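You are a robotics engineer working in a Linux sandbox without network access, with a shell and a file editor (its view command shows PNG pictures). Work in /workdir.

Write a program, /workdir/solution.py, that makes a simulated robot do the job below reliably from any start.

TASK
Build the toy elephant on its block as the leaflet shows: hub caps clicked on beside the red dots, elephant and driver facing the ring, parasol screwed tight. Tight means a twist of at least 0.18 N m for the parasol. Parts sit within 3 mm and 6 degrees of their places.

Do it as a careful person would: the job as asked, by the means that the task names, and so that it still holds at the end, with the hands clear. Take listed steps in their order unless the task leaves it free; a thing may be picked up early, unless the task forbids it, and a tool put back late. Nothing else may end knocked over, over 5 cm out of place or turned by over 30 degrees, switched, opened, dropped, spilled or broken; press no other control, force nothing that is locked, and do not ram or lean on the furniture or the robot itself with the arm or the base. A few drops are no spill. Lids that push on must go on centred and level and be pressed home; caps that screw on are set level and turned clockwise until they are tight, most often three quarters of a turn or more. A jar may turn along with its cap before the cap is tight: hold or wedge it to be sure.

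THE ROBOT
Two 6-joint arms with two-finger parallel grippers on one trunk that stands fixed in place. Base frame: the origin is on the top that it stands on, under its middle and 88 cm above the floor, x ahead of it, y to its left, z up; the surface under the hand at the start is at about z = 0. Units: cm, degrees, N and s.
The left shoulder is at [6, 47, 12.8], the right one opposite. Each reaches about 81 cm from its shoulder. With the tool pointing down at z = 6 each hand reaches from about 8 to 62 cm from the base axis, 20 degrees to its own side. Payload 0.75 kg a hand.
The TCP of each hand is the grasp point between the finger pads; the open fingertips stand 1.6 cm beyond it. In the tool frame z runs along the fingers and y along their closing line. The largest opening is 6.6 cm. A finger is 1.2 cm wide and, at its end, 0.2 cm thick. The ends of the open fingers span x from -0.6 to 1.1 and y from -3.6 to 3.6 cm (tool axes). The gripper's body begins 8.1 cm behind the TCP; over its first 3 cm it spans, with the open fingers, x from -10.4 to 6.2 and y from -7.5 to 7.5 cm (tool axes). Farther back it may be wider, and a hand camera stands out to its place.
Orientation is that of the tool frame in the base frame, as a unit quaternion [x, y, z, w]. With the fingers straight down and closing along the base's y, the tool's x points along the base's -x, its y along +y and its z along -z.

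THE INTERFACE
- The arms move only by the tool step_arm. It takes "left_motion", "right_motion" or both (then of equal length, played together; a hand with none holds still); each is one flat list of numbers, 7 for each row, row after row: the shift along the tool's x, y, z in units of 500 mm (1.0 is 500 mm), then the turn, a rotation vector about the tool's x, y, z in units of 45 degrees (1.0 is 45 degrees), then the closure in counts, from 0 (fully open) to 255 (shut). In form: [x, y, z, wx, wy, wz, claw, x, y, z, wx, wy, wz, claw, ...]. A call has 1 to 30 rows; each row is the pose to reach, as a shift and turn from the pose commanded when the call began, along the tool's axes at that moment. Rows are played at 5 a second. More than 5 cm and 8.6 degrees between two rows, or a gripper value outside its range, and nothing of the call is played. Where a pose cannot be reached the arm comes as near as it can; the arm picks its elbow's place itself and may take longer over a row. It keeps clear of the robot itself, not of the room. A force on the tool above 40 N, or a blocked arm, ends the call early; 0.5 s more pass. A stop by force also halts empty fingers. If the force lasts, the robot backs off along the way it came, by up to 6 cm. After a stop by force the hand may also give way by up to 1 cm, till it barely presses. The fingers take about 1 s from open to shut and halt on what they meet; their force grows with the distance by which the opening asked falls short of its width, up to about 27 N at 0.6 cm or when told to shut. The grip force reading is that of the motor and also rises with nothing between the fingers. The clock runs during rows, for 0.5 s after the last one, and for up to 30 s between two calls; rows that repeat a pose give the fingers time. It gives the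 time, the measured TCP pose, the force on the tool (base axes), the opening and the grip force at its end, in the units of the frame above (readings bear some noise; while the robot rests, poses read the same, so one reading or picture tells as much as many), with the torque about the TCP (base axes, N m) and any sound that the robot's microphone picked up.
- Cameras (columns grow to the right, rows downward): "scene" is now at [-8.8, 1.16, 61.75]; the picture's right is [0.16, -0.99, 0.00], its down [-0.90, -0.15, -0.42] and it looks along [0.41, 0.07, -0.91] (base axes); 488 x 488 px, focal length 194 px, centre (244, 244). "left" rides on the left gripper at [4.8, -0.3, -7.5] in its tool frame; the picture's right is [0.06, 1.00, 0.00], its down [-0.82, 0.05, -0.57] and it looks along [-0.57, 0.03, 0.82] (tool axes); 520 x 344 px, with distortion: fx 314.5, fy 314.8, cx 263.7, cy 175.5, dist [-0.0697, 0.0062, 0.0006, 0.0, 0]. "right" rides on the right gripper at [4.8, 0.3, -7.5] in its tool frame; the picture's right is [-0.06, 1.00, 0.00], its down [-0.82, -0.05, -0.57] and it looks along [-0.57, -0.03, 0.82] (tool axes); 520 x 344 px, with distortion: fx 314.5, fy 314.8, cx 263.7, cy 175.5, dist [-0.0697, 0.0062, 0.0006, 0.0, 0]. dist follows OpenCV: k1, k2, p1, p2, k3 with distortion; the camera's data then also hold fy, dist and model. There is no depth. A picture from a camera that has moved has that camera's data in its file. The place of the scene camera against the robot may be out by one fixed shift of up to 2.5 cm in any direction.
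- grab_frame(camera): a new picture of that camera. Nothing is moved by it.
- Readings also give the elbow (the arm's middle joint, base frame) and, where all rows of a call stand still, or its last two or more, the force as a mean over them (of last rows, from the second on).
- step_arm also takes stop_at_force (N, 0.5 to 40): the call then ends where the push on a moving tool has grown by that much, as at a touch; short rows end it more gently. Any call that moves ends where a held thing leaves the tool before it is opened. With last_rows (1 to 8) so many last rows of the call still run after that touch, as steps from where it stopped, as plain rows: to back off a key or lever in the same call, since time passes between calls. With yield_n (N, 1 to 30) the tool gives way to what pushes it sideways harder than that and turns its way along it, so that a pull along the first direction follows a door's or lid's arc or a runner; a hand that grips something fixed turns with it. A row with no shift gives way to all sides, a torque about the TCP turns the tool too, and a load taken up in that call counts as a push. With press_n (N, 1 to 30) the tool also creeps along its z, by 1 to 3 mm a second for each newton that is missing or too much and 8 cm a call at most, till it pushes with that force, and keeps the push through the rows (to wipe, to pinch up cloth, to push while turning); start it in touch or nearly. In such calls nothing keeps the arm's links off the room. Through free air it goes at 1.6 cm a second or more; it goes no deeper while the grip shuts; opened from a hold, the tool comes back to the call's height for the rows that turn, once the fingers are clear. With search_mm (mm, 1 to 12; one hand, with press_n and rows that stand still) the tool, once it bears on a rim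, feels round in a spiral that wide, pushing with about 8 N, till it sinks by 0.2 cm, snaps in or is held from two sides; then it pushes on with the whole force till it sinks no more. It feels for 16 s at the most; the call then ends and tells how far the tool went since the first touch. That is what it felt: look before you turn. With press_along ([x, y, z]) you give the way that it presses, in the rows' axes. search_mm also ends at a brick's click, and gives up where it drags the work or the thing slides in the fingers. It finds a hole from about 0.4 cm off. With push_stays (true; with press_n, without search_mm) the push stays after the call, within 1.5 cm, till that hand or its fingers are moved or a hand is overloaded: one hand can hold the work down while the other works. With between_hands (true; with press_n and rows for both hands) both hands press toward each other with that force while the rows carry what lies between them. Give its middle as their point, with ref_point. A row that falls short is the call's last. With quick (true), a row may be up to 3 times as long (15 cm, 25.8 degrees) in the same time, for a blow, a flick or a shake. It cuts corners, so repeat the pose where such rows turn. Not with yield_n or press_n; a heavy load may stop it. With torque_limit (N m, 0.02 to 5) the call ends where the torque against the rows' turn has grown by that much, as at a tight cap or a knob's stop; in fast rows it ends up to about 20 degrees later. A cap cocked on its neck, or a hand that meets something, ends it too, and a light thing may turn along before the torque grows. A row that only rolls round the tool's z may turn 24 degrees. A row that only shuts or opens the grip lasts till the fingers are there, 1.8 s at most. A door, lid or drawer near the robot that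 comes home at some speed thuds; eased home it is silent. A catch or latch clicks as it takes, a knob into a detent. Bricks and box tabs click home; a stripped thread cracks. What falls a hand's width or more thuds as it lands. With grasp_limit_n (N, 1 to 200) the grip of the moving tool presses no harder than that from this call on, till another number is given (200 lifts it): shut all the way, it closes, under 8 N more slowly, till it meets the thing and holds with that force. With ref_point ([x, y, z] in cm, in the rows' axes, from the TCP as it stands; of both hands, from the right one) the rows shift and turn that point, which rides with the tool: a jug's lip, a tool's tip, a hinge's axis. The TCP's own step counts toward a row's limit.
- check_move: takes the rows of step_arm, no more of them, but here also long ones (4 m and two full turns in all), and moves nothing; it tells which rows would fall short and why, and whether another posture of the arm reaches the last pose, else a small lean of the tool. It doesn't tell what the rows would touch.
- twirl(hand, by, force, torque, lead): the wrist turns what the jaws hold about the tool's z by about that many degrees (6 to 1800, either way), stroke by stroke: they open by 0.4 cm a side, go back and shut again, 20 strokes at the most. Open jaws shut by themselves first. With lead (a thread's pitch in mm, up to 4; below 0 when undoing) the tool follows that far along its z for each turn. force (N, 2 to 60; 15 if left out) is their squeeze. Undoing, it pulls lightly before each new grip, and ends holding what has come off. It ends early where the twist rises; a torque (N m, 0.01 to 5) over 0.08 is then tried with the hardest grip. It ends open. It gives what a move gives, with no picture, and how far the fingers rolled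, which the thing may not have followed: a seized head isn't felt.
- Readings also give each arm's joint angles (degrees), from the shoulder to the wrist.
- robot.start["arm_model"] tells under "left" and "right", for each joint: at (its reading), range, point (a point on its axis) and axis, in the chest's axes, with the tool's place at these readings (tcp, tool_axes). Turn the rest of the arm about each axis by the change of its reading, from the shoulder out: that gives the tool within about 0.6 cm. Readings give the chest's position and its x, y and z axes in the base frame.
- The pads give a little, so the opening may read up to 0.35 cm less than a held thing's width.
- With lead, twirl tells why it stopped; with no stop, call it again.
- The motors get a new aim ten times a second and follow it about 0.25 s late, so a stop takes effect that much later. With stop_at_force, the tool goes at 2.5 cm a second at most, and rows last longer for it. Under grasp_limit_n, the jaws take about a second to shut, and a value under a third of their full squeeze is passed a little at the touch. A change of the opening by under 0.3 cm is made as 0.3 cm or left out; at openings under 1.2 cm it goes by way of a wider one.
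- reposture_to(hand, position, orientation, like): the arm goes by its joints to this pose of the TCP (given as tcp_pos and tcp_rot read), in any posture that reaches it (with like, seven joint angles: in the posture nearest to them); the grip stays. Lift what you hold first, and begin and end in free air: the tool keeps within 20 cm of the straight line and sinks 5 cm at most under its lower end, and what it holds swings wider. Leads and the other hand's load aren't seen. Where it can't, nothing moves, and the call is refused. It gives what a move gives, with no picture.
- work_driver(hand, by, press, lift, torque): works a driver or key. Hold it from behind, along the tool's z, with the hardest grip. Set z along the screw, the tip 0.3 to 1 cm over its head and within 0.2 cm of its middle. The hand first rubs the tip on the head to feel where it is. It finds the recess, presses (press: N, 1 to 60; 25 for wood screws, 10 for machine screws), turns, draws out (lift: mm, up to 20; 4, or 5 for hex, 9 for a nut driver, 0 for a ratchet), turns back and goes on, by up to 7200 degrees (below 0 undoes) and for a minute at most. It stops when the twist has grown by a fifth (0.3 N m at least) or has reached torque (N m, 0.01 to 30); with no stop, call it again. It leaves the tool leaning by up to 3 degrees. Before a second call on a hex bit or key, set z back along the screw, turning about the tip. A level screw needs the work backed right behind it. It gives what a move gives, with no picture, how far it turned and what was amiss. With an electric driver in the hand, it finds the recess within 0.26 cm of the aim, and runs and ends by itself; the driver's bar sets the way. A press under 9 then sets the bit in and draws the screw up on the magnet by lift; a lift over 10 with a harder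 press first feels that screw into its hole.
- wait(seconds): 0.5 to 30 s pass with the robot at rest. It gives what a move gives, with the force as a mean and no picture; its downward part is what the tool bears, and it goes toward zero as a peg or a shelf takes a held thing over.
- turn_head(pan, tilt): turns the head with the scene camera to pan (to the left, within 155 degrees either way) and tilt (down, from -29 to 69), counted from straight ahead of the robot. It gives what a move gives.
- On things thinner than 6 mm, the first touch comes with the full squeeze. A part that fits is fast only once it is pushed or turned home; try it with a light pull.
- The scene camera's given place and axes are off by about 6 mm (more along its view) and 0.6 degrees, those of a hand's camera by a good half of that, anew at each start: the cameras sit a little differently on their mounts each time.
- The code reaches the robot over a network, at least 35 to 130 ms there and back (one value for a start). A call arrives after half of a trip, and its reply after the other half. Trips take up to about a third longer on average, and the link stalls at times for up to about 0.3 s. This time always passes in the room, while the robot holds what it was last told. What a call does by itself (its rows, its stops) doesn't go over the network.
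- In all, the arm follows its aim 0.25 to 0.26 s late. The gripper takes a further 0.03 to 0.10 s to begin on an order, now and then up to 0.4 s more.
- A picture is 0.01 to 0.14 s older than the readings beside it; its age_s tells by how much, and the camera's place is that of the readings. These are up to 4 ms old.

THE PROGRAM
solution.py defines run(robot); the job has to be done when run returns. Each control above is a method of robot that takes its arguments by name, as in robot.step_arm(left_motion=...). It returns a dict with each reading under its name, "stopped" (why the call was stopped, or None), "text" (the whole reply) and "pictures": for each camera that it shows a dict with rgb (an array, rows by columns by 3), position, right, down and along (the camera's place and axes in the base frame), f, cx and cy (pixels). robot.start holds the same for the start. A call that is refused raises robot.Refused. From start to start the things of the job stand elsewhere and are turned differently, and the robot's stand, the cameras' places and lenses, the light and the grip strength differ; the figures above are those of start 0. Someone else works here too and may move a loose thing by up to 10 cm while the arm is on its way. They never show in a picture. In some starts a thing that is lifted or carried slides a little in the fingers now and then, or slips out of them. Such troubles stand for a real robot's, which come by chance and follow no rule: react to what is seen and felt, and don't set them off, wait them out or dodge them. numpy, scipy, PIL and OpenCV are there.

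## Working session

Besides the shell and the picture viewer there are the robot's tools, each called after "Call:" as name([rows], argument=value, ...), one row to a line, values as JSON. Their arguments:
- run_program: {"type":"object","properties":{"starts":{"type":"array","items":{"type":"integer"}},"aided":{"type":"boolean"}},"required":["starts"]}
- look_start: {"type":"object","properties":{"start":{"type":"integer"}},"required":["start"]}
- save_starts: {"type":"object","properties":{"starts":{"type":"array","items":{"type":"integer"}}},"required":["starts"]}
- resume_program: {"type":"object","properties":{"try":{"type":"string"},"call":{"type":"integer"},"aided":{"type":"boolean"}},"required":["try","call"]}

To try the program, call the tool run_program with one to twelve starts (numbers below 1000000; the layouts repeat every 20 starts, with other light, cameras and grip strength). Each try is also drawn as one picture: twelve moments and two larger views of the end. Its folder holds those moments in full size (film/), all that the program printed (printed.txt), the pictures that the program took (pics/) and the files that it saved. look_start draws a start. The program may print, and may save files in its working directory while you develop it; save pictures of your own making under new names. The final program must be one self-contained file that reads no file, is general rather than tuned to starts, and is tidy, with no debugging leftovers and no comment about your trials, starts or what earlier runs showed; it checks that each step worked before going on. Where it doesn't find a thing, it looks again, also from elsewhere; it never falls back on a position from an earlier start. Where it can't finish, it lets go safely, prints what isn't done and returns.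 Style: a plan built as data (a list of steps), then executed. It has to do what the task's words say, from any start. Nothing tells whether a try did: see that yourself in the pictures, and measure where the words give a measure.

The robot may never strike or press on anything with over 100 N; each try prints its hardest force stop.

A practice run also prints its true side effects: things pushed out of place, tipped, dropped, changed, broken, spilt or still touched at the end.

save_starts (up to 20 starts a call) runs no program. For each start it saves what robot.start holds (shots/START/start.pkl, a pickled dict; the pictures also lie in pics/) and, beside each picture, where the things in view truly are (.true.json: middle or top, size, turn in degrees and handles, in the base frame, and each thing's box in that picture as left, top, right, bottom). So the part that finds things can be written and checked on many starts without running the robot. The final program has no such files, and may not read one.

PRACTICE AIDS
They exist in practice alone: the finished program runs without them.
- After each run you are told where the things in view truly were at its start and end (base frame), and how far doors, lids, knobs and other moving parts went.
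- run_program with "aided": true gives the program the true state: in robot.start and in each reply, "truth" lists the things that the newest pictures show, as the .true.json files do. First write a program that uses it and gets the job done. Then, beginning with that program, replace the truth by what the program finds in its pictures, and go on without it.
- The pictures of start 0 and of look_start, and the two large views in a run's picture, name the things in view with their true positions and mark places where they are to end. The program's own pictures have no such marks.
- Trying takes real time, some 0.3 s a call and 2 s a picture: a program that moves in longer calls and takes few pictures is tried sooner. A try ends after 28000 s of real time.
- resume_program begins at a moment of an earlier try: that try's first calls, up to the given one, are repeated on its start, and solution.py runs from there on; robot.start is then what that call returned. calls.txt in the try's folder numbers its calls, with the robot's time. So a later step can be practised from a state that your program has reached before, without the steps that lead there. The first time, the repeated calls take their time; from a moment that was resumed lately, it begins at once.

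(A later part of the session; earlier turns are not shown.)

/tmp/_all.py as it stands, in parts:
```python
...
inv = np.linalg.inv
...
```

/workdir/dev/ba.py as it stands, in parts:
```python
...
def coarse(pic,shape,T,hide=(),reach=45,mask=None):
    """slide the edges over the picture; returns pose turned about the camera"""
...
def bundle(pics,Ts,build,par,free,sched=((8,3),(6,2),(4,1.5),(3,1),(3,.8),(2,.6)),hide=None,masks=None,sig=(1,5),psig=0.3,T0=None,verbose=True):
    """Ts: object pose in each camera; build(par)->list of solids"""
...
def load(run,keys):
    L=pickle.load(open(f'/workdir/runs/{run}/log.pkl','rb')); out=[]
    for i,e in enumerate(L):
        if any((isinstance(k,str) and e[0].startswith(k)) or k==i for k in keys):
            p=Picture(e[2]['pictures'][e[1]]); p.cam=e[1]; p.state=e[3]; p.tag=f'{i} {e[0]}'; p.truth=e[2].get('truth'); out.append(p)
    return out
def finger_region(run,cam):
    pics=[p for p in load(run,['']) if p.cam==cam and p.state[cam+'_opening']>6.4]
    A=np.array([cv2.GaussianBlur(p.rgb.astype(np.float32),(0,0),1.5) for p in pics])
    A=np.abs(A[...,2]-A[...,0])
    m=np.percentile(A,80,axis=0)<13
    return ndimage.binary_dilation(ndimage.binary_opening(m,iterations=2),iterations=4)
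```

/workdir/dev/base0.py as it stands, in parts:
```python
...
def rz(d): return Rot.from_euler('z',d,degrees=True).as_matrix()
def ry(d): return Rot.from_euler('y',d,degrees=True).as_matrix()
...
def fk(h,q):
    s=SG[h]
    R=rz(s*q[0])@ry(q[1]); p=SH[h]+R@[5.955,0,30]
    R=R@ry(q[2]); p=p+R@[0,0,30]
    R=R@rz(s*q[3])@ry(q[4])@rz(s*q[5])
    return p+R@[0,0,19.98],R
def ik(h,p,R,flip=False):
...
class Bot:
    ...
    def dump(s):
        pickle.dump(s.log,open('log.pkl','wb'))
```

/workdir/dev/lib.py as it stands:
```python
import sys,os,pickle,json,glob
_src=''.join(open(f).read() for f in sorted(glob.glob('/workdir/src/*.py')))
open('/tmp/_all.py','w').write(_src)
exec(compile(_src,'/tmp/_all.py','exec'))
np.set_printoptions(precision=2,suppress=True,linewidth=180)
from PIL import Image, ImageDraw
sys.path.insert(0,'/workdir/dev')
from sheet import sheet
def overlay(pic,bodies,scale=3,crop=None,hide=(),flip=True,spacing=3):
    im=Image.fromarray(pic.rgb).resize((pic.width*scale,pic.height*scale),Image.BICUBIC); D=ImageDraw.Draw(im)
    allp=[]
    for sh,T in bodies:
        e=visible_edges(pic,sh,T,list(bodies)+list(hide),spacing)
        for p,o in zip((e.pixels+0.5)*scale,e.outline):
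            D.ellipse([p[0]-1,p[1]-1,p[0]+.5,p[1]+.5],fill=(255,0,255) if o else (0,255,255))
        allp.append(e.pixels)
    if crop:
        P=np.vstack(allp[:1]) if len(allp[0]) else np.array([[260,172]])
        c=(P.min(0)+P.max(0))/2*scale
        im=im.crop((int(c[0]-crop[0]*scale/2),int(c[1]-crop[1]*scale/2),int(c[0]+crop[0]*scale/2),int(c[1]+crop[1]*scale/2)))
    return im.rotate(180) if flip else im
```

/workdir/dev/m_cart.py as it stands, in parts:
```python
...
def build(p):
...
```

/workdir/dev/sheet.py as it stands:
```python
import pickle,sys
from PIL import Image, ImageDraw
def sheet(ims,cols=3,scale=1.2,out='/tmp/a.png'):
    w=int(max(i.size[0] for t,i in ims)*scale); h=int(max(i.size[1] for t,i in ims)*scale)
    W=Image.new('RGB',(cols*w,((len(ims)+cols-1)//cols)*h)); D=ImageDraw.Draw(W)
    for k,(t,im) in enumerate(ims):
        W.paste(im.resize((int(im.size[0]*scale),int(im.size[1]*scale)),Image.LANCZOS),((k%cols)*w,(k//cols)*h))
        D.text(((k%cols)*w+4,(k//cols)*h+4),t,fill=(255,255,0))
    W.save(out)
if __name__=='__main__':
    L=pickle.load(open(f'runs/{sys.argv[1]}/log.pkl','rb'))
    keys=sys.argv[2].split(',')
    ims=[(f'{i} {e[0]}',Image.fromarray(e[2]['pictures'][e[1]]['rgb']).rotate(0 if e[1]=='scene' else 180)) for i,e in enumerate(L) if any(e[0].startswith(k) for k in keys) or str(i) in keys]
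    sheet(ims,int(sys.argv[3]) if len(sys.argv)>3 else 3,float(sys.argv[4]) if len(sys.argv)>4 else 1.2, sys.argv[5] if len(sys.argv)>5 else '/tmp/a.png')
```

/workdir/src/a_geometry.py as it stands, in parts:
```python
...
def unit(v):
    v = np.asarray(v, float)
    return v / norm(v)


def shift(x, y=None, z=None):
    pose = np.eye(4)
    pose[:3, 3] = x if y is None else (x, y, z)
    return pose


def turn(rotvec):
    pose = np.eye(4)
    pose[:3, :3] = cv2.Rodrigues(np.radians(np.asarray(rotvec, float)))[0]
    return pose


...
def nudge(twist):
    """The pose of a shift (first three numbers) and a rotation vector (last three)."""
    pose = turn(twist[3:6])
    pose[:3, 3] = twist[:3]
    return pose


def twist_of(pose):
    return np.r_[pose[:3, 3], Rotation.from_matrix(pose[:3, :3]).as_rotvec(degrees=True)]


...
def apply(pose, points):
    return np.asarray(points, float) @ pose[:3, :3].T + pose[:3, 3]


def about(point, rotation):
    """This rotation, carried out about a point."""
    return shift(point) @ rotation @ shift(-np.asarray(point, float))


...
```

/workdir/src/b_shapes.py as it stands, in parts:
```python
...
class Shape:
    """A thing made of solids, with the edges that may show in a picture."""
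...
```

View /tmp/a.png

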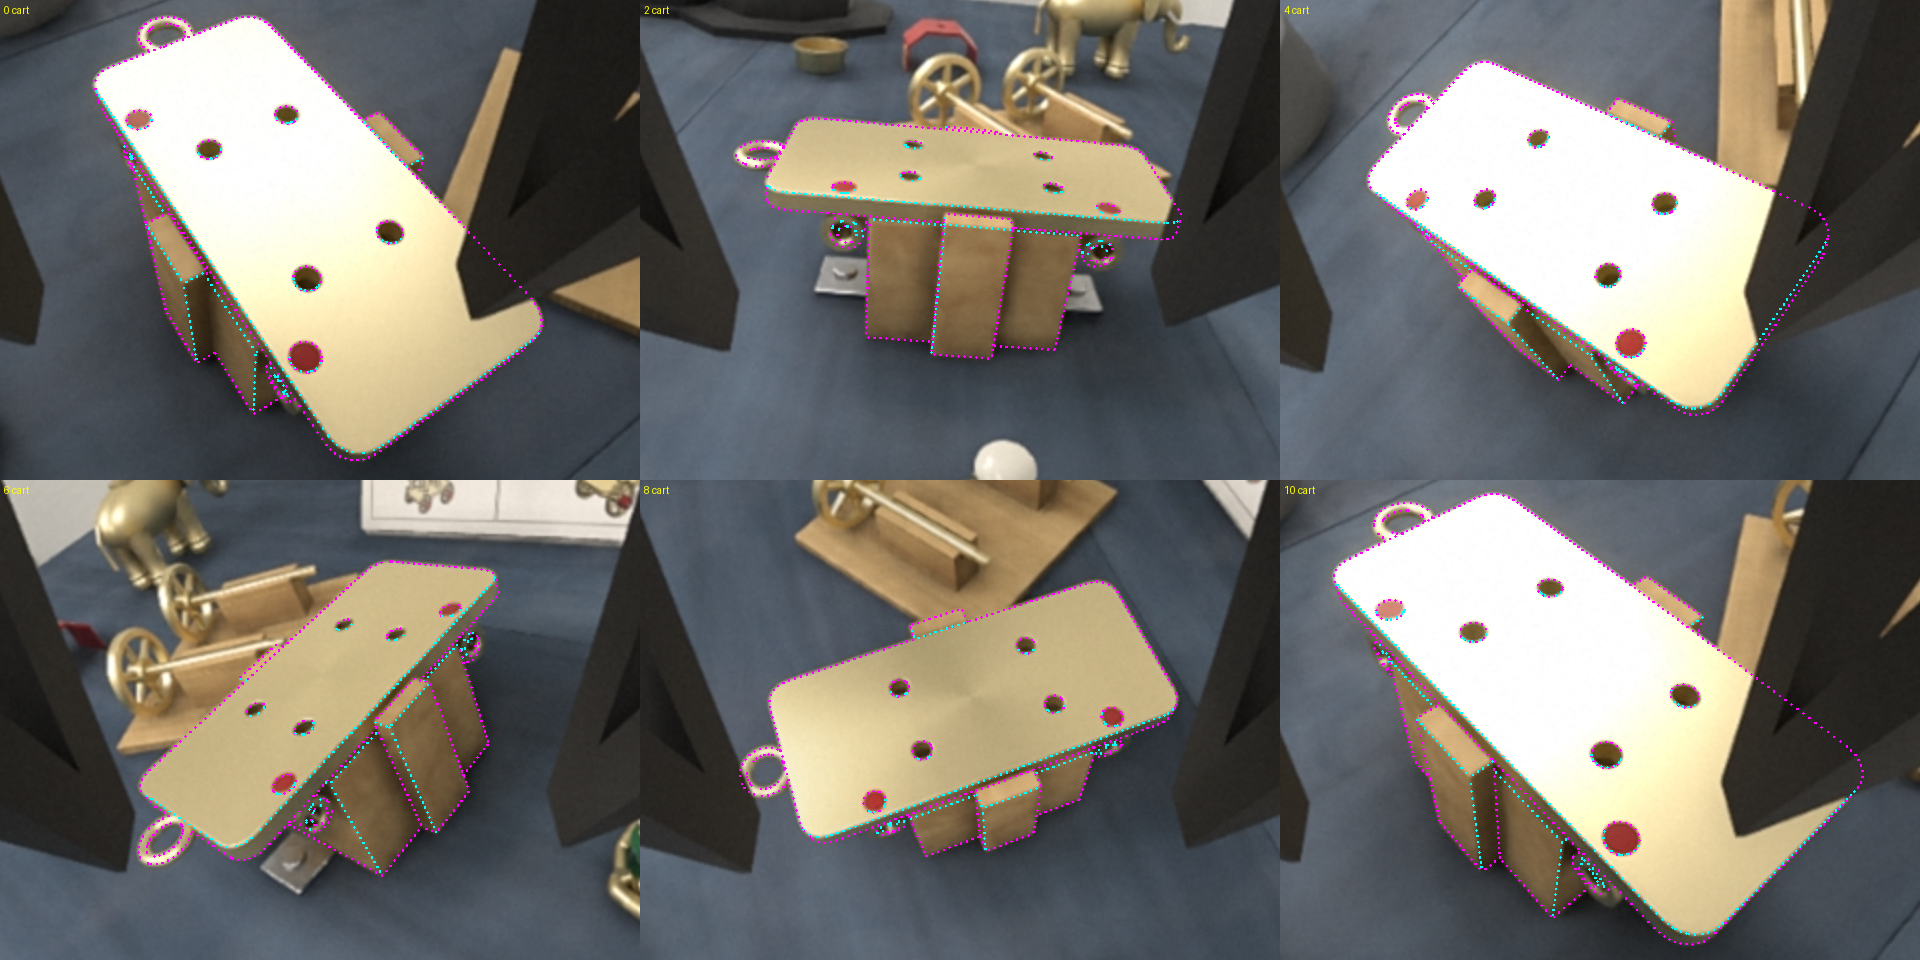

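```bash
cd /workdir/dev; cat > kinerr.py <<'EOF'
from ba import *
import m_cart, base0
from scipy.optimize import least_squares
P=dict(m_cart.P); P.update(L=14,W=6.36,t=0.65,hx0=-2.3,hx1=2.7,hy=1.345,hr=0.35,dx0=-4.41,dx1=4.41,dy=-2.565,dr=.385,ax=4.4,az=-1.4,ar=.68,ay=3.18,bl=3.48,bw=3.345,H=5.64,cl=1.075,cy=4.025,cz=-.23,ringx=-7.76,ringr=.795,ringt=.125,ringz=-.24)
data={}
for run in sys.argv[1:]:
    pics=[p for p in load(run,['cart']) if p.cam=='right']
    mask=finger_region(run,'right')
    W=shift(22.6,3,5.7); sh=Shape(*m_cart.build(P)); Ts=[]
    for p in pics:
        T=inv(p.read_pose)@W
        best=max((coarse(p,sh,about(T[:3,3],turn(unit(T[:3,3])*a))@T,mask=mask) for a in (-6,-3,0,3,6)),key=lambda r:r[1]); Ts.append(best[0])
    Ts,_,st=bundle(pics,Ts,m_cart.build,P,[],masks=[mask]*len(pics),verbose=False)
    Ts,_,st=bundle(pics,Ts,m_cart.build,P,[],masks=[mask]*len(pics),verbose=False,sched=((4,1.5),(3,1),(2,.6)))
    print(run); D=[]
    for p,T,s in zip(pics,Ts,st):
        tcp=shift(p.state['right_tcp_pos']); tcp[:3,:3]=Rotation.from_quat(p.state['right_tcp_rot']).as_matrix()
        mount=inv(tcp)@p.read_pose
        true=W@inv(T)@inv(mount)
        q=np.array(p.state['right_joint angles'])[[0,1,3,4,5,6]]
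        e=twist_of(inv(tcp)@true)
        if len(D)<14: print('%.2f'%s[0],q,'tool-frame err',e,'world',true[:3,3]-tcp[:3,3],tcp[:3,:3]@e[3:],twist_of(mount)[:3])
        D.append((tcp,mount,T,q,s,p.state))
    data[run]=D
pickle.dump(data,open('/tmp/kin.pkl','wb'))
EOF
python3 kinerr.py 006_start21 006_start41 006_start0
```

```text
006_start21
0.71 [ 66.1  29.   68.2  -0.3  79.4 -82.8] tool-frame err [ 0.61  0.09  0.34 -2.25  0.69 -2.24] world [ 0.49 -0.37 -0.34] [-2.34  0.46  2.21] [ 4.81  0.26 -7.45]
0.72 [ 63.3  17.5  87.    4.   68.6 -61. ] tool-frame err [ 0.62 -0.17  0.35 -1.78  1.43 -2.4 ] world [ 0.48 -0.37 -0.41] [-2.16  0.37  2.48] [ 4.81  0.28 -7.46]
0.75 [ 65.8  -3.1 121.    7.7  36.  -30.7] tool-frame err [ 0.51 -0.41  0.38 -1.12  1.79 -2.72] world [ 0.47 -0.29 -0.52] [-2.12 -0.18  2.7 ] [ 4.75  0.25 -7.46]
0.75 [ 60.9  17.   94.3  25.   62.5 -16.5] tool-frame err [ 0.42 -0.45  0.26 -0.1   2.09 -2.29] world [ 0.15 -0.44 -0.48] [-1.18  0.09  2.86] [ 4.72  0.26 -7.47]
0.71 [ 64.2  52.2  25.3   2.2 117.4 -67.8] tool-frame err [ 0.66  0.07  0.35 -1.76  1.11 -1.78] world [ 0.35 -0.6  -0.28] [-1.74  0.94  1.9 ] [ 4.79  0.23 -7.47]
0.72 [ 54.4  16.9  93.3  26.9  70.9 -39.9] tool-frame err [ 0.51 -0.27  0.21 -0.82  1.95 -2.09] world [ 0.12 -0.44 -0.41] [-1.01  0.31  2.78] [ 4.76  0.27 -7.48]
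0.73 [ 70.7  -0.1 114.6  16.6  43.6  20.3] tool-frame err [ 0.2  -0.64  0.31  0.99  1.7  -2.42] world [ 0.24 -0.42 -0.56] [-1.7  -0.48  2.56] [ 4.73  0.29 -7.47]
0.75 [61.5 19.7 85.2 21.6 76.  -3.9] tool-frame err [ 0.37 -0.59  0.22  0.53  2.05 -2.13] world [ 0.22 -0.56 -0.42] [-1.25  0.14  2.73] [ 4.74  0.27 -7.49]
0.72 [70.9 25.2 64.9  2.8 98.2 -0.2] tool-frame err [ 0.4  -0.67  0.23  0.71  2.02 -1.81] world [ 0.49 -0.62 -0.21] [-1.97  0.21  1.99] [ 4.75  0.25 -7.48]
0.79 [ 70.2  41.5  42.1  11.7 110.9  34.5] tool-frame err [ 0.08 -0.82  0.25  1.71  1.07 -1.63] world [ 0.38 -0.73 -0.23] [-1.5   0.11  2.11] [ 4.75  0.29 -7.49]
0.75 [ 66.3  28.3  72.9   0.4  76.1 -75. ] tool-frame err [ 0.66  0.04  0.33 -2.01  1.   -2.24] world [ 0.5  -0.43 -0.34] [-2.22  0.38  2.23] [ 4.81  0.23 -7.45]
0.73 [ 59.8  22.1  76.6   5.2  76.2 -83.7] tool-frame err [ 0.57  0.06  0.4  -2.36  0.62 -2.29] world [ 0.4  -0.34 -0.46] [-2.17  0.66  2.46] [ 4.8   0.21 -7.47]
0.75 [ 59.5  34.5  60.   20.1 100.1 -15. ] tool-frame err [ 0.48 -0.53  0.14  0.08  2.2  -1.79] world [ 0.31 -0.61 -0.27] [-1.21  0.57  2.5 ] [ 4.75  0.28 -7.47]
0.71 [ 44.8  26.5  83.4  33.4  78.2 -88.4] tool-frame err [ 0.37  0.08  0.17 -2.29  0.83 -2.05] world [ 0.02 -0.27 -0.32] [-0.73  0.55  3.05] [ 4.78  0.21 -7.47]
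006_start41
0.68 [ 66.3  28.6  68.4  -0.4  79.4 -82.8] tool-frame err [ 0.78  0.33 -0.38 -1.99  0.93 -2.07] world [ 0.49 -0.7   0.36] [-2.25  0.11  2.01] [ 4.76  0.3  -7.43]
0.71 [ 63.1  17.3  87.2   4.5  68.4 -61.4] tool-frame err [ 0.75  0.08 -0.42 -1.49  1.62 -2.2 ] world [ 0.34 -0.73  0.32] [-2.15  0.04  2.25] [ 4.75  0.3  -7.44]
0.72 [ 65.4  -2.8 120.5   8.4  36.4 -31.6] tool-frame err [ 0.58 -0.16 -0.32 -0.9   2.01 -2.51] world [ 0.15 -0.66  0.06] [-2.3  -0.29  2.39] [ 4.81  0.36 -7.46]
0.74 [ 61.1  17.3  93.7  24.7  62.6 -16.3] tool-frame err [ 0.43 -0.21 -0.48  0.17  2.33 -2.13] world [ 0.13 -0.6   0.29] [-1.57 -0.02  2.75] [ 4.81  0.34 -7.45]
0.70 [ 64.2  51.7  26.    2.4 117.3 -67.7] tool-frame err [ 0.8   0.3  -0.44 -1.43  1.29 -1.61] world [ 0.4  -0.68  0.55] [-1.66  0.55  1.8 ] [ 4.75  0.34 -7.49]
0.71 [ 54.5  17.   93.3  26.5  70.9 -39.5] tool-frame err [ 0.52 -0.04 -0.59 -0.62  2.27 -2.02] world [ 0.17 -0.65  0.4 ] [-1.36  0.17  2.78] [ 4.82  0.32 -7.4 ]
0.68 [ 70.8  -0.5 115.1  16.3  43.3  20.6] tool-frame err [ 0.19 -0.35 -0.4   1.24  1.86 -2.19] world [ 0.1  -0.53  0.19] [-2.02 -0.41  2.36] [ 4.85  0.33 -7.45]
0.74 [61.6 19.2 86.1 21.4 75.3 -3.6] tool-frame err [ 0.35 -0.3  -0.53  0.77  2.23 -1.96] world [ 0.23 -0.54  0.39] [-1.58  0.05  2.62] [ 4.82  0.36 -7.47]
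0.70 [70.8 25.2 64.8  2.7 98.4 -0.3] tool-frame err [ 0.4  -0.42 -0.46  0.91  2.19 -1.65] world [ 0.31 -0.45  0.5 ] [-2.21  0.05  1.86] [ 4.8   0.35 -7.47]
0.81 [ 70.3  41.9  41.4  11.7 111.4  34.7] tool-frame err [ 0.07 -0.5  -0.49  2.03  1.27 -1.45] world [ 0.39 -0.35  0.48] [-1.91  0.05  2.04] [ 4.83  0.35 -7.48]
0.73 [ 66.3  28.3  72.5   0.3  76.3 -75.3] tool-frame err [ 0.79  0.28 -0.4  -1.79  1.16 -2.12] world [ 0.44 -0.73  0.37] [-2.16  0.1   2.09] [ 4.77  0.28 -7.46]
0.70 [ 59.6  22.   77.2   5.5  75.6 -83.8] tool-frame err [ 0.7   0.28 -0.36 -2.03  0.93 -2.06] world [ 0.4  -0.69  0.26] [-2.1   0.24  2.18] [ 4.74  0.34 -7.49]
0.72 [ 59.6  34.6  60.   19.9 100.  -14.7] tool-frame err [ 0.51 -0.26 -0.61  0.31  2.45 -1.62] world [ 0.37 -0.53  0.53] [-1.56  0.41  2.47] [ 4.8   0.35 -7.43]
0.69 [ 44.5  26.7  83.6  33.4  78.1 -88.6] tool-frame err [ 0.49  0.31 -0.63 -1.99  1.02 -1.88] world [ 0.25 -0.75  0.34] [-0.83  0.28  2.79] [ 4.78  0.32 -7.4 ]
006_start0
0.75 [ 66.1  27.5  69.1  -0.2  78.5 -83.2] tool-frame err [ 0.06  0.41 -0.28 -1.46 -2.64  2.94] world [-0.17 -0.4   0.25] [ 0.2   3.24 -2.69] [ 4.76  0.27 -7.47]
0.74 [ 63.   16.5  87.6   5.1  67.9 -61.5] tool-frame err [ 0.02  0.26 -0.42 -2.13 -1.68  3.44] world [-0.21 -0.23  0.39] [ 0.23  3.23 -2.95] [ 4.77  0.28 -7.46]
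0.78 [ 65.7  -3.7 120.9   8.7  35.9 -31.4] tool-frame err [ 0.04 -0.14 -0.41 -1.74  0.21  4.76] world [ 0.1  -0.22  0.36] [ 0.21  3.7  -3.46] [ 4.77  0.29 -7.45]
0.77 [ 60.8  15.7  94.6  25.6  62.4 -16.9] tool-frame err [-0.27  0.15 -0.73 -2.79  0.05  3.65] world [0.17 0.05 0.77] [ 0.17  3.68 -2.75] [ 4.77  0.31 -7.46]
0.72 [ 64.2  51.1  25.5   2.8 117.2 -67.8] tool-frame err [ 0.29  0.45 -0.3  -1.98 -2.26  0.83] world [-0.08 -0.45  0.41] [ 0.14  2.77 -1.43] [ 4.77  0.25 -7.48]
0.76 [ 54.2  16.2  93.6  27.5  70.8 -40.1] tool-frame err [-0.33  0.21 -0.82 -2.74 -1.18  3.12] world [0.12 0.1  0.89] [ 0.41  3.45 -2.56] [ 4.76  0.3  -7.46]
0.72 [ 71.   -1.  114.6  16.4  43.3  20.9] tool-frame err [-0.28 -0.   -0.56 -1.45  1.58  4.58] world [ 0.25 -0.09  0.56] [-0.12  3.97 -3.14] [ 4.76  0.3  -7.45]
0.78 [61.7 18.5 85.6 21.8 75.5 -3.8] tool-frame err [-0.14  0.25 -0.71 -2.99  0.72  3.07] world [0.08 0.1  0.76] [-0.02  3.51 -2.56] [ 4.75  0.34 -7.46]
0.76 [70.9 24.3 64.5  2.8 98.4 -0.3] tool-frame err [ 0.16  0.12 -0.4  -3.05  1.42  1.95] world [-0.13 -0.07  0.42] [-0.55  3.12 -2.24] [ 4.79  0.31 -7.47]
0.81 [ 70.2  40.4  42.2  12.3 110.8  34.8] tool-frame err [ 0.14 -0.21 -0.51 -2.02  2.66  1.33] world [ 0.16 -0.17  0.51] [-0.5   3.1  -1.76] [ 4.78  0.31 -7.45]
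0.74 [ 66.3  27.6  72.5   0.8  76.4 -75.1] tool-frame err [ 0.06  0.41 -0.3  -1.68 -2.47  3.04] world [-0.21 -0.38  0.28] [ 0.27  3.16 -2.85] [ 4.77  0.29 -7.47]
0.70 [ 59.5  21.7  75.9   5.9  76.5 -84. ] tool-frame err [-0.01  0.32 -0.42 -1.29 -2.61  3.05] world [-0.19 -0.31  0.39] [ 0.48  3.25 -2.63] [ 4.76  0.26 -7.44]
0.76 [ 59.5  33.5  60.2  20.5  99.8 -15.2] tool-frame err [ 0.07  0.22 -0.74 -3.42  0.2   1.68] world [0.09 0.   0.77] [-0.12  3.32 -1.88] [ 4.77  0.33 -7.47]
0.72 [ 44.8  25.4  84.2  34.4  78.  -88.7] tool-frame err [-0.47  0.07 -0.98 -0.53 -2.83  2.66] world [ 0.17 -0.03  1.08] [ 0.82  2.96 -2.43] [ 4.77  0.31 -7.44]
```

```bash
cd /workdir/dev; cat > kinfit.py <<'EOF'
from lib import *
import base0
from scipy.optimize import least_squares
data=pickle.load(open('/tmp/kin.pkl','rb'))
def FK(q):
    p,R=base0.fk('right',q); T=shift(p); T[:3,:3]=R; return T
def chain(q,sg=1):
    T=shift(6,-47*sg,12.8)@rz(sg*q[0]); out=[(T,Z*sg)]
    T=T@ry(q[1]); out.append((T,Y))
    T=T@shift(5.955,0,30)@ry(q[2]); out.append((T,Y))
    T=T@shift(0,0,20)@rz(sg*q[3]); out.append((T,Z*sg))
    T=T@shift(0,0,10)@ry(q[4]); out.append((T,Y))
    T=T@shift(0,0,10)@rz(sg*q[5]); out.append((T,Z*sg))
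    return out
MASS=[(1,(2,0,20),0.8),(2,(0,0,10),0.32),(3,(0,0,5),0.41),(4,(0,0,5),0.11),(5,(0.5,0,-1),0.65)]
def grav(q):
    c=chain(q); tau=np.zeros(6)
    for l,p,m in MASS:
        P=apply(c[l][0],p)
        for j in range(l+1):
            tau[j]+=np.cross((P-c[j][0][:3,3])/100,[0,0,-9.81*m])@(c[j][0][:3,:3]@c[j][1])
    return tau
M0=np.mean([twist_of(d[1]) for D in data.values() for d in D],0); print('mount',M0)
M0=nudge(M0)
for run,D in data.items():
    Q=[]
    for tcp,mount,T,q,s,st in D:
        t=tcp@mount@inv(M0); Q.append(base0.ik('right',t[:3,3],t[:3,:3]))
    G=[grav(q) for q in Q]
    dirs=[np.sign(np.round(Q[i]-Q[i-1],1)) for i in range(len(Q))]
    for name in ('offs','offs+grav','offs+grav+base','offs+grav+dir'):
        def res(x,prior=True):
            r=[]
            for (tcp,mount,T,_,s,st),q,g,d in zip(D,Q,G,dirs):
                qq=q+x[:6]+(g*x[18:24] if 'grav' in name else 0)+(d*x[24:30] if 'dir' in name else 0)
                cam=FK(qq)@M0@nudge(x[6:12])
                e=twist_of(inv(cam@T)@shift(22.6,3,5.64)@nudge(x[12:18]))
                r.append(e*[1,1,1,.2,.2,.2])
            if not prior: return np.array(r)/[1,1,1,.2,.2,.2]
            return np.r_[np.ravel(r)/.03,x[:6]/3,x[6:9]/.3,x[9:12]/.4,x[12:18]/(np.array([1,1,1,1,1,1]) if 'base' in name else np.array([.05,.05,.05,.05,.05,.3])),x[18:24]/.5,x[24:]/.3]
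        x=least_squares(res,np.zeros(30)).x
        print(run,name,'rms',res(x,False).std(0)); print('   q',x[:6],'cam',x[6:12],'cart',x[12:18],'k',x[18:24],'dir',x[24:])
print(np.mean(G,0),np.std(G,0))
EOF
python3 kinfit.py
```

```text
mount [  4.77   0.29  -7.46 -26.87 -28.53  90.2 ]
006_start21 offs rms [0.01 0.02 0.02 0.08 0.09 0.09]
   q [-0.26  0.46 -0.46 -0.77  2.07 -1.82] cam [-0.18 -0.23  0.21 -0.22  0.13  0.08] cart [-0.06 -0.13 -0.02  0.05 -0.03 -0.48] k [0. 0. 0. 0. 0. 0.] dir [0. 0. 0. 0. 0. 0.]
006_start21 offs+grav rms [0.01 0.01 0.02 0.08 0.09 0.09]
   q [-0.24  0.66 -0.53 -0.78  2.05 -1.83] cam [-0.19 -0.23  0.21 -0.23  0.15  0.1 ] cart [-0.04 -0.08 -0.05  0.06 -0.03 -0.46] k [ 0.   -0.02 -0.01 -0.04  0.08 -0.05] dir [0. 0. 0. 0. 0. 0.]
006_start21 offs+grav+base rms [0.01 0.02 0.02 0.07 0.07 0.08]
   q [ 0.01  0.03 -0.28 -0.77  2.02 -1.82] cam [-0.18 -0.26  0.24 -0.29  0.12  0.08] cart [-0.26  0.03  0.4   0.6  -0.27 -0.24] k [ 0.   -0.01 -0.05 -0.16  0.11 -0.03] dir [0. 0. 0. 0. 0. 0.]
006_start21 offs+grav+dir rms [0.01 0.01 0.02 0.08 0.09 0.08]
   q [-0.24  0.66 -0.52 -0.78  2.05 -1.83] cam [-0.19 -0.24  0.21 -0.23  0.15  0.1 ] cart [-0.04 -0.08 -0.05  0.06 -0.03 -0.45] k [-0.   -0.02 -0.01 -0.04  0.09 -0.04] dir [-0.    0.    0.   -0.    0.01  0.03]
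006_start41 offs rms [0.03 0.05 0.02 0.12 0.1  0.09]
   q [-0.36  0.62 -0.74 -0.73  2.23 -1.6 ] cam [ 0.2   0.17 -0.48  0.03 -0.09 -0.14] cart [-0.05 -0.11  0.03  0.01 -0.01 -0.55] k [0. 0. 0. 0. 0. 0.] dir [0. 0. 0. 0. 0. 0.]
006_start41 offs+grav rms [0.02 0.05 0.02 0.12 0.1  0.08]
   q [-0.35  0.95 -0.07 -0.77  2.18 -1.61] cam [ 0.19  0.16 -0.46 -0.   -0.06 -0.11] cart [-0.03 -0.02 -0.03  0.04 -0.01 -0.54] k [ 0.   -0.03 -0.24 -0.18  0.31 -0.03] dir [0. 0. 0. 0. 0. 0.]
006_start41 offs+grav+base rms [0.02 0.05 0.02 0.12 0.08 0.07]
   q [-0.04  0.3   0.1  -0.76  2.19 -1.59] cam [ 0.2   0.14 -0.45 -0.07 -0.08 -0.13] cart [-0.28  0.12  0.53  0.65 -0.27 -0.27] k [ 0.   -0.03 -0.28 -0.42  0.31  0.  ] dir [0. 0. 0. 0. 0. 0.]
006_start41 offs+grav+dir rms [0.03 0.04 0.02 0.12 0.1  0.08]
   q [-0.35  0.95 -0.15 -0.77  2.18 -1.61] cam [ 0.19  0.16 -0.46 -0.   -0.06 -0.11] cart [-0.03 -0.02 -0.03  0.04 -0.02 -0.54] k [ 0.   -0.03 -0.22 -0.22  0.31 -0.03] dir [-0.    0.01  0.02 -0.01  0.01 -0.02]
006_start0 offs rms [0.02 0.01 0.02 0.1  0.06 0.06]
   q [-1.34  0.24 -0.38  3.09  1.11  1.35] cam [ 0.16  0.24 -0.01  0.21 -0.02 -0.01] cart [ 0.04  0.16 -0.09  0.04 -0.04 -0.31] k [0. 0. 0. 0. 0. 0.] dir [0. 0. 0. 0. 0. 0.]
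006_start0 offs+grav rms [0.02 0.01 0.01 0.11 0.07 0.07]
   q [-1.37 -0.14 -0.28  3.12  1.16  1.35] cam [ 0.17  0.24 -0.    0.23 -0.06 -0.04] cart [ 0.02  0.09 -0.04  0.01 -0.04 -0.33] k [-0.    0.03  0.02  0.02  0.01 -0.02] dir [0. 0. 0. 0. 0. 0.]
006_start0 offs+grav+base rms [0.01 0.01 0.01 0.1  0.07 0.08]
   q [-1.11  0.2  -0.53  3.04  1.01  1.31] cam [ 0.16  0.21  0.04  0.23 -0.05 -0.04] cart [-0.14  0.23 -0.22  0.01 -0.13 -0.07] k [ 0.    0.01  0.06 -0.08  0.09  0.02] dir [0. 0. 0. 0. 0. 0.]
006_start0 offs+grav+dir rms [0.02 0.01 0.01 0.1  0.06 0.06]
   q [-1.37 -0.11 -0.34  3.11  1.17  1.35] cam [ 0.18  0.24 -0.02  0.23 -0.06 -0.04] cart [ 0.02  0.09 -0.04  0.01 -0.04 -0.32] k [-0.    0.03  0.02 -0.01  0.01 -0.  ] dir [-0.01 -0.   -0.01 -0.02 -0.01  0.02]
[ 0.    6.67  3.44 -0.09 -0.   -0.  ] [0.   1.36 0.09 0.1  0.13 0.01]
```

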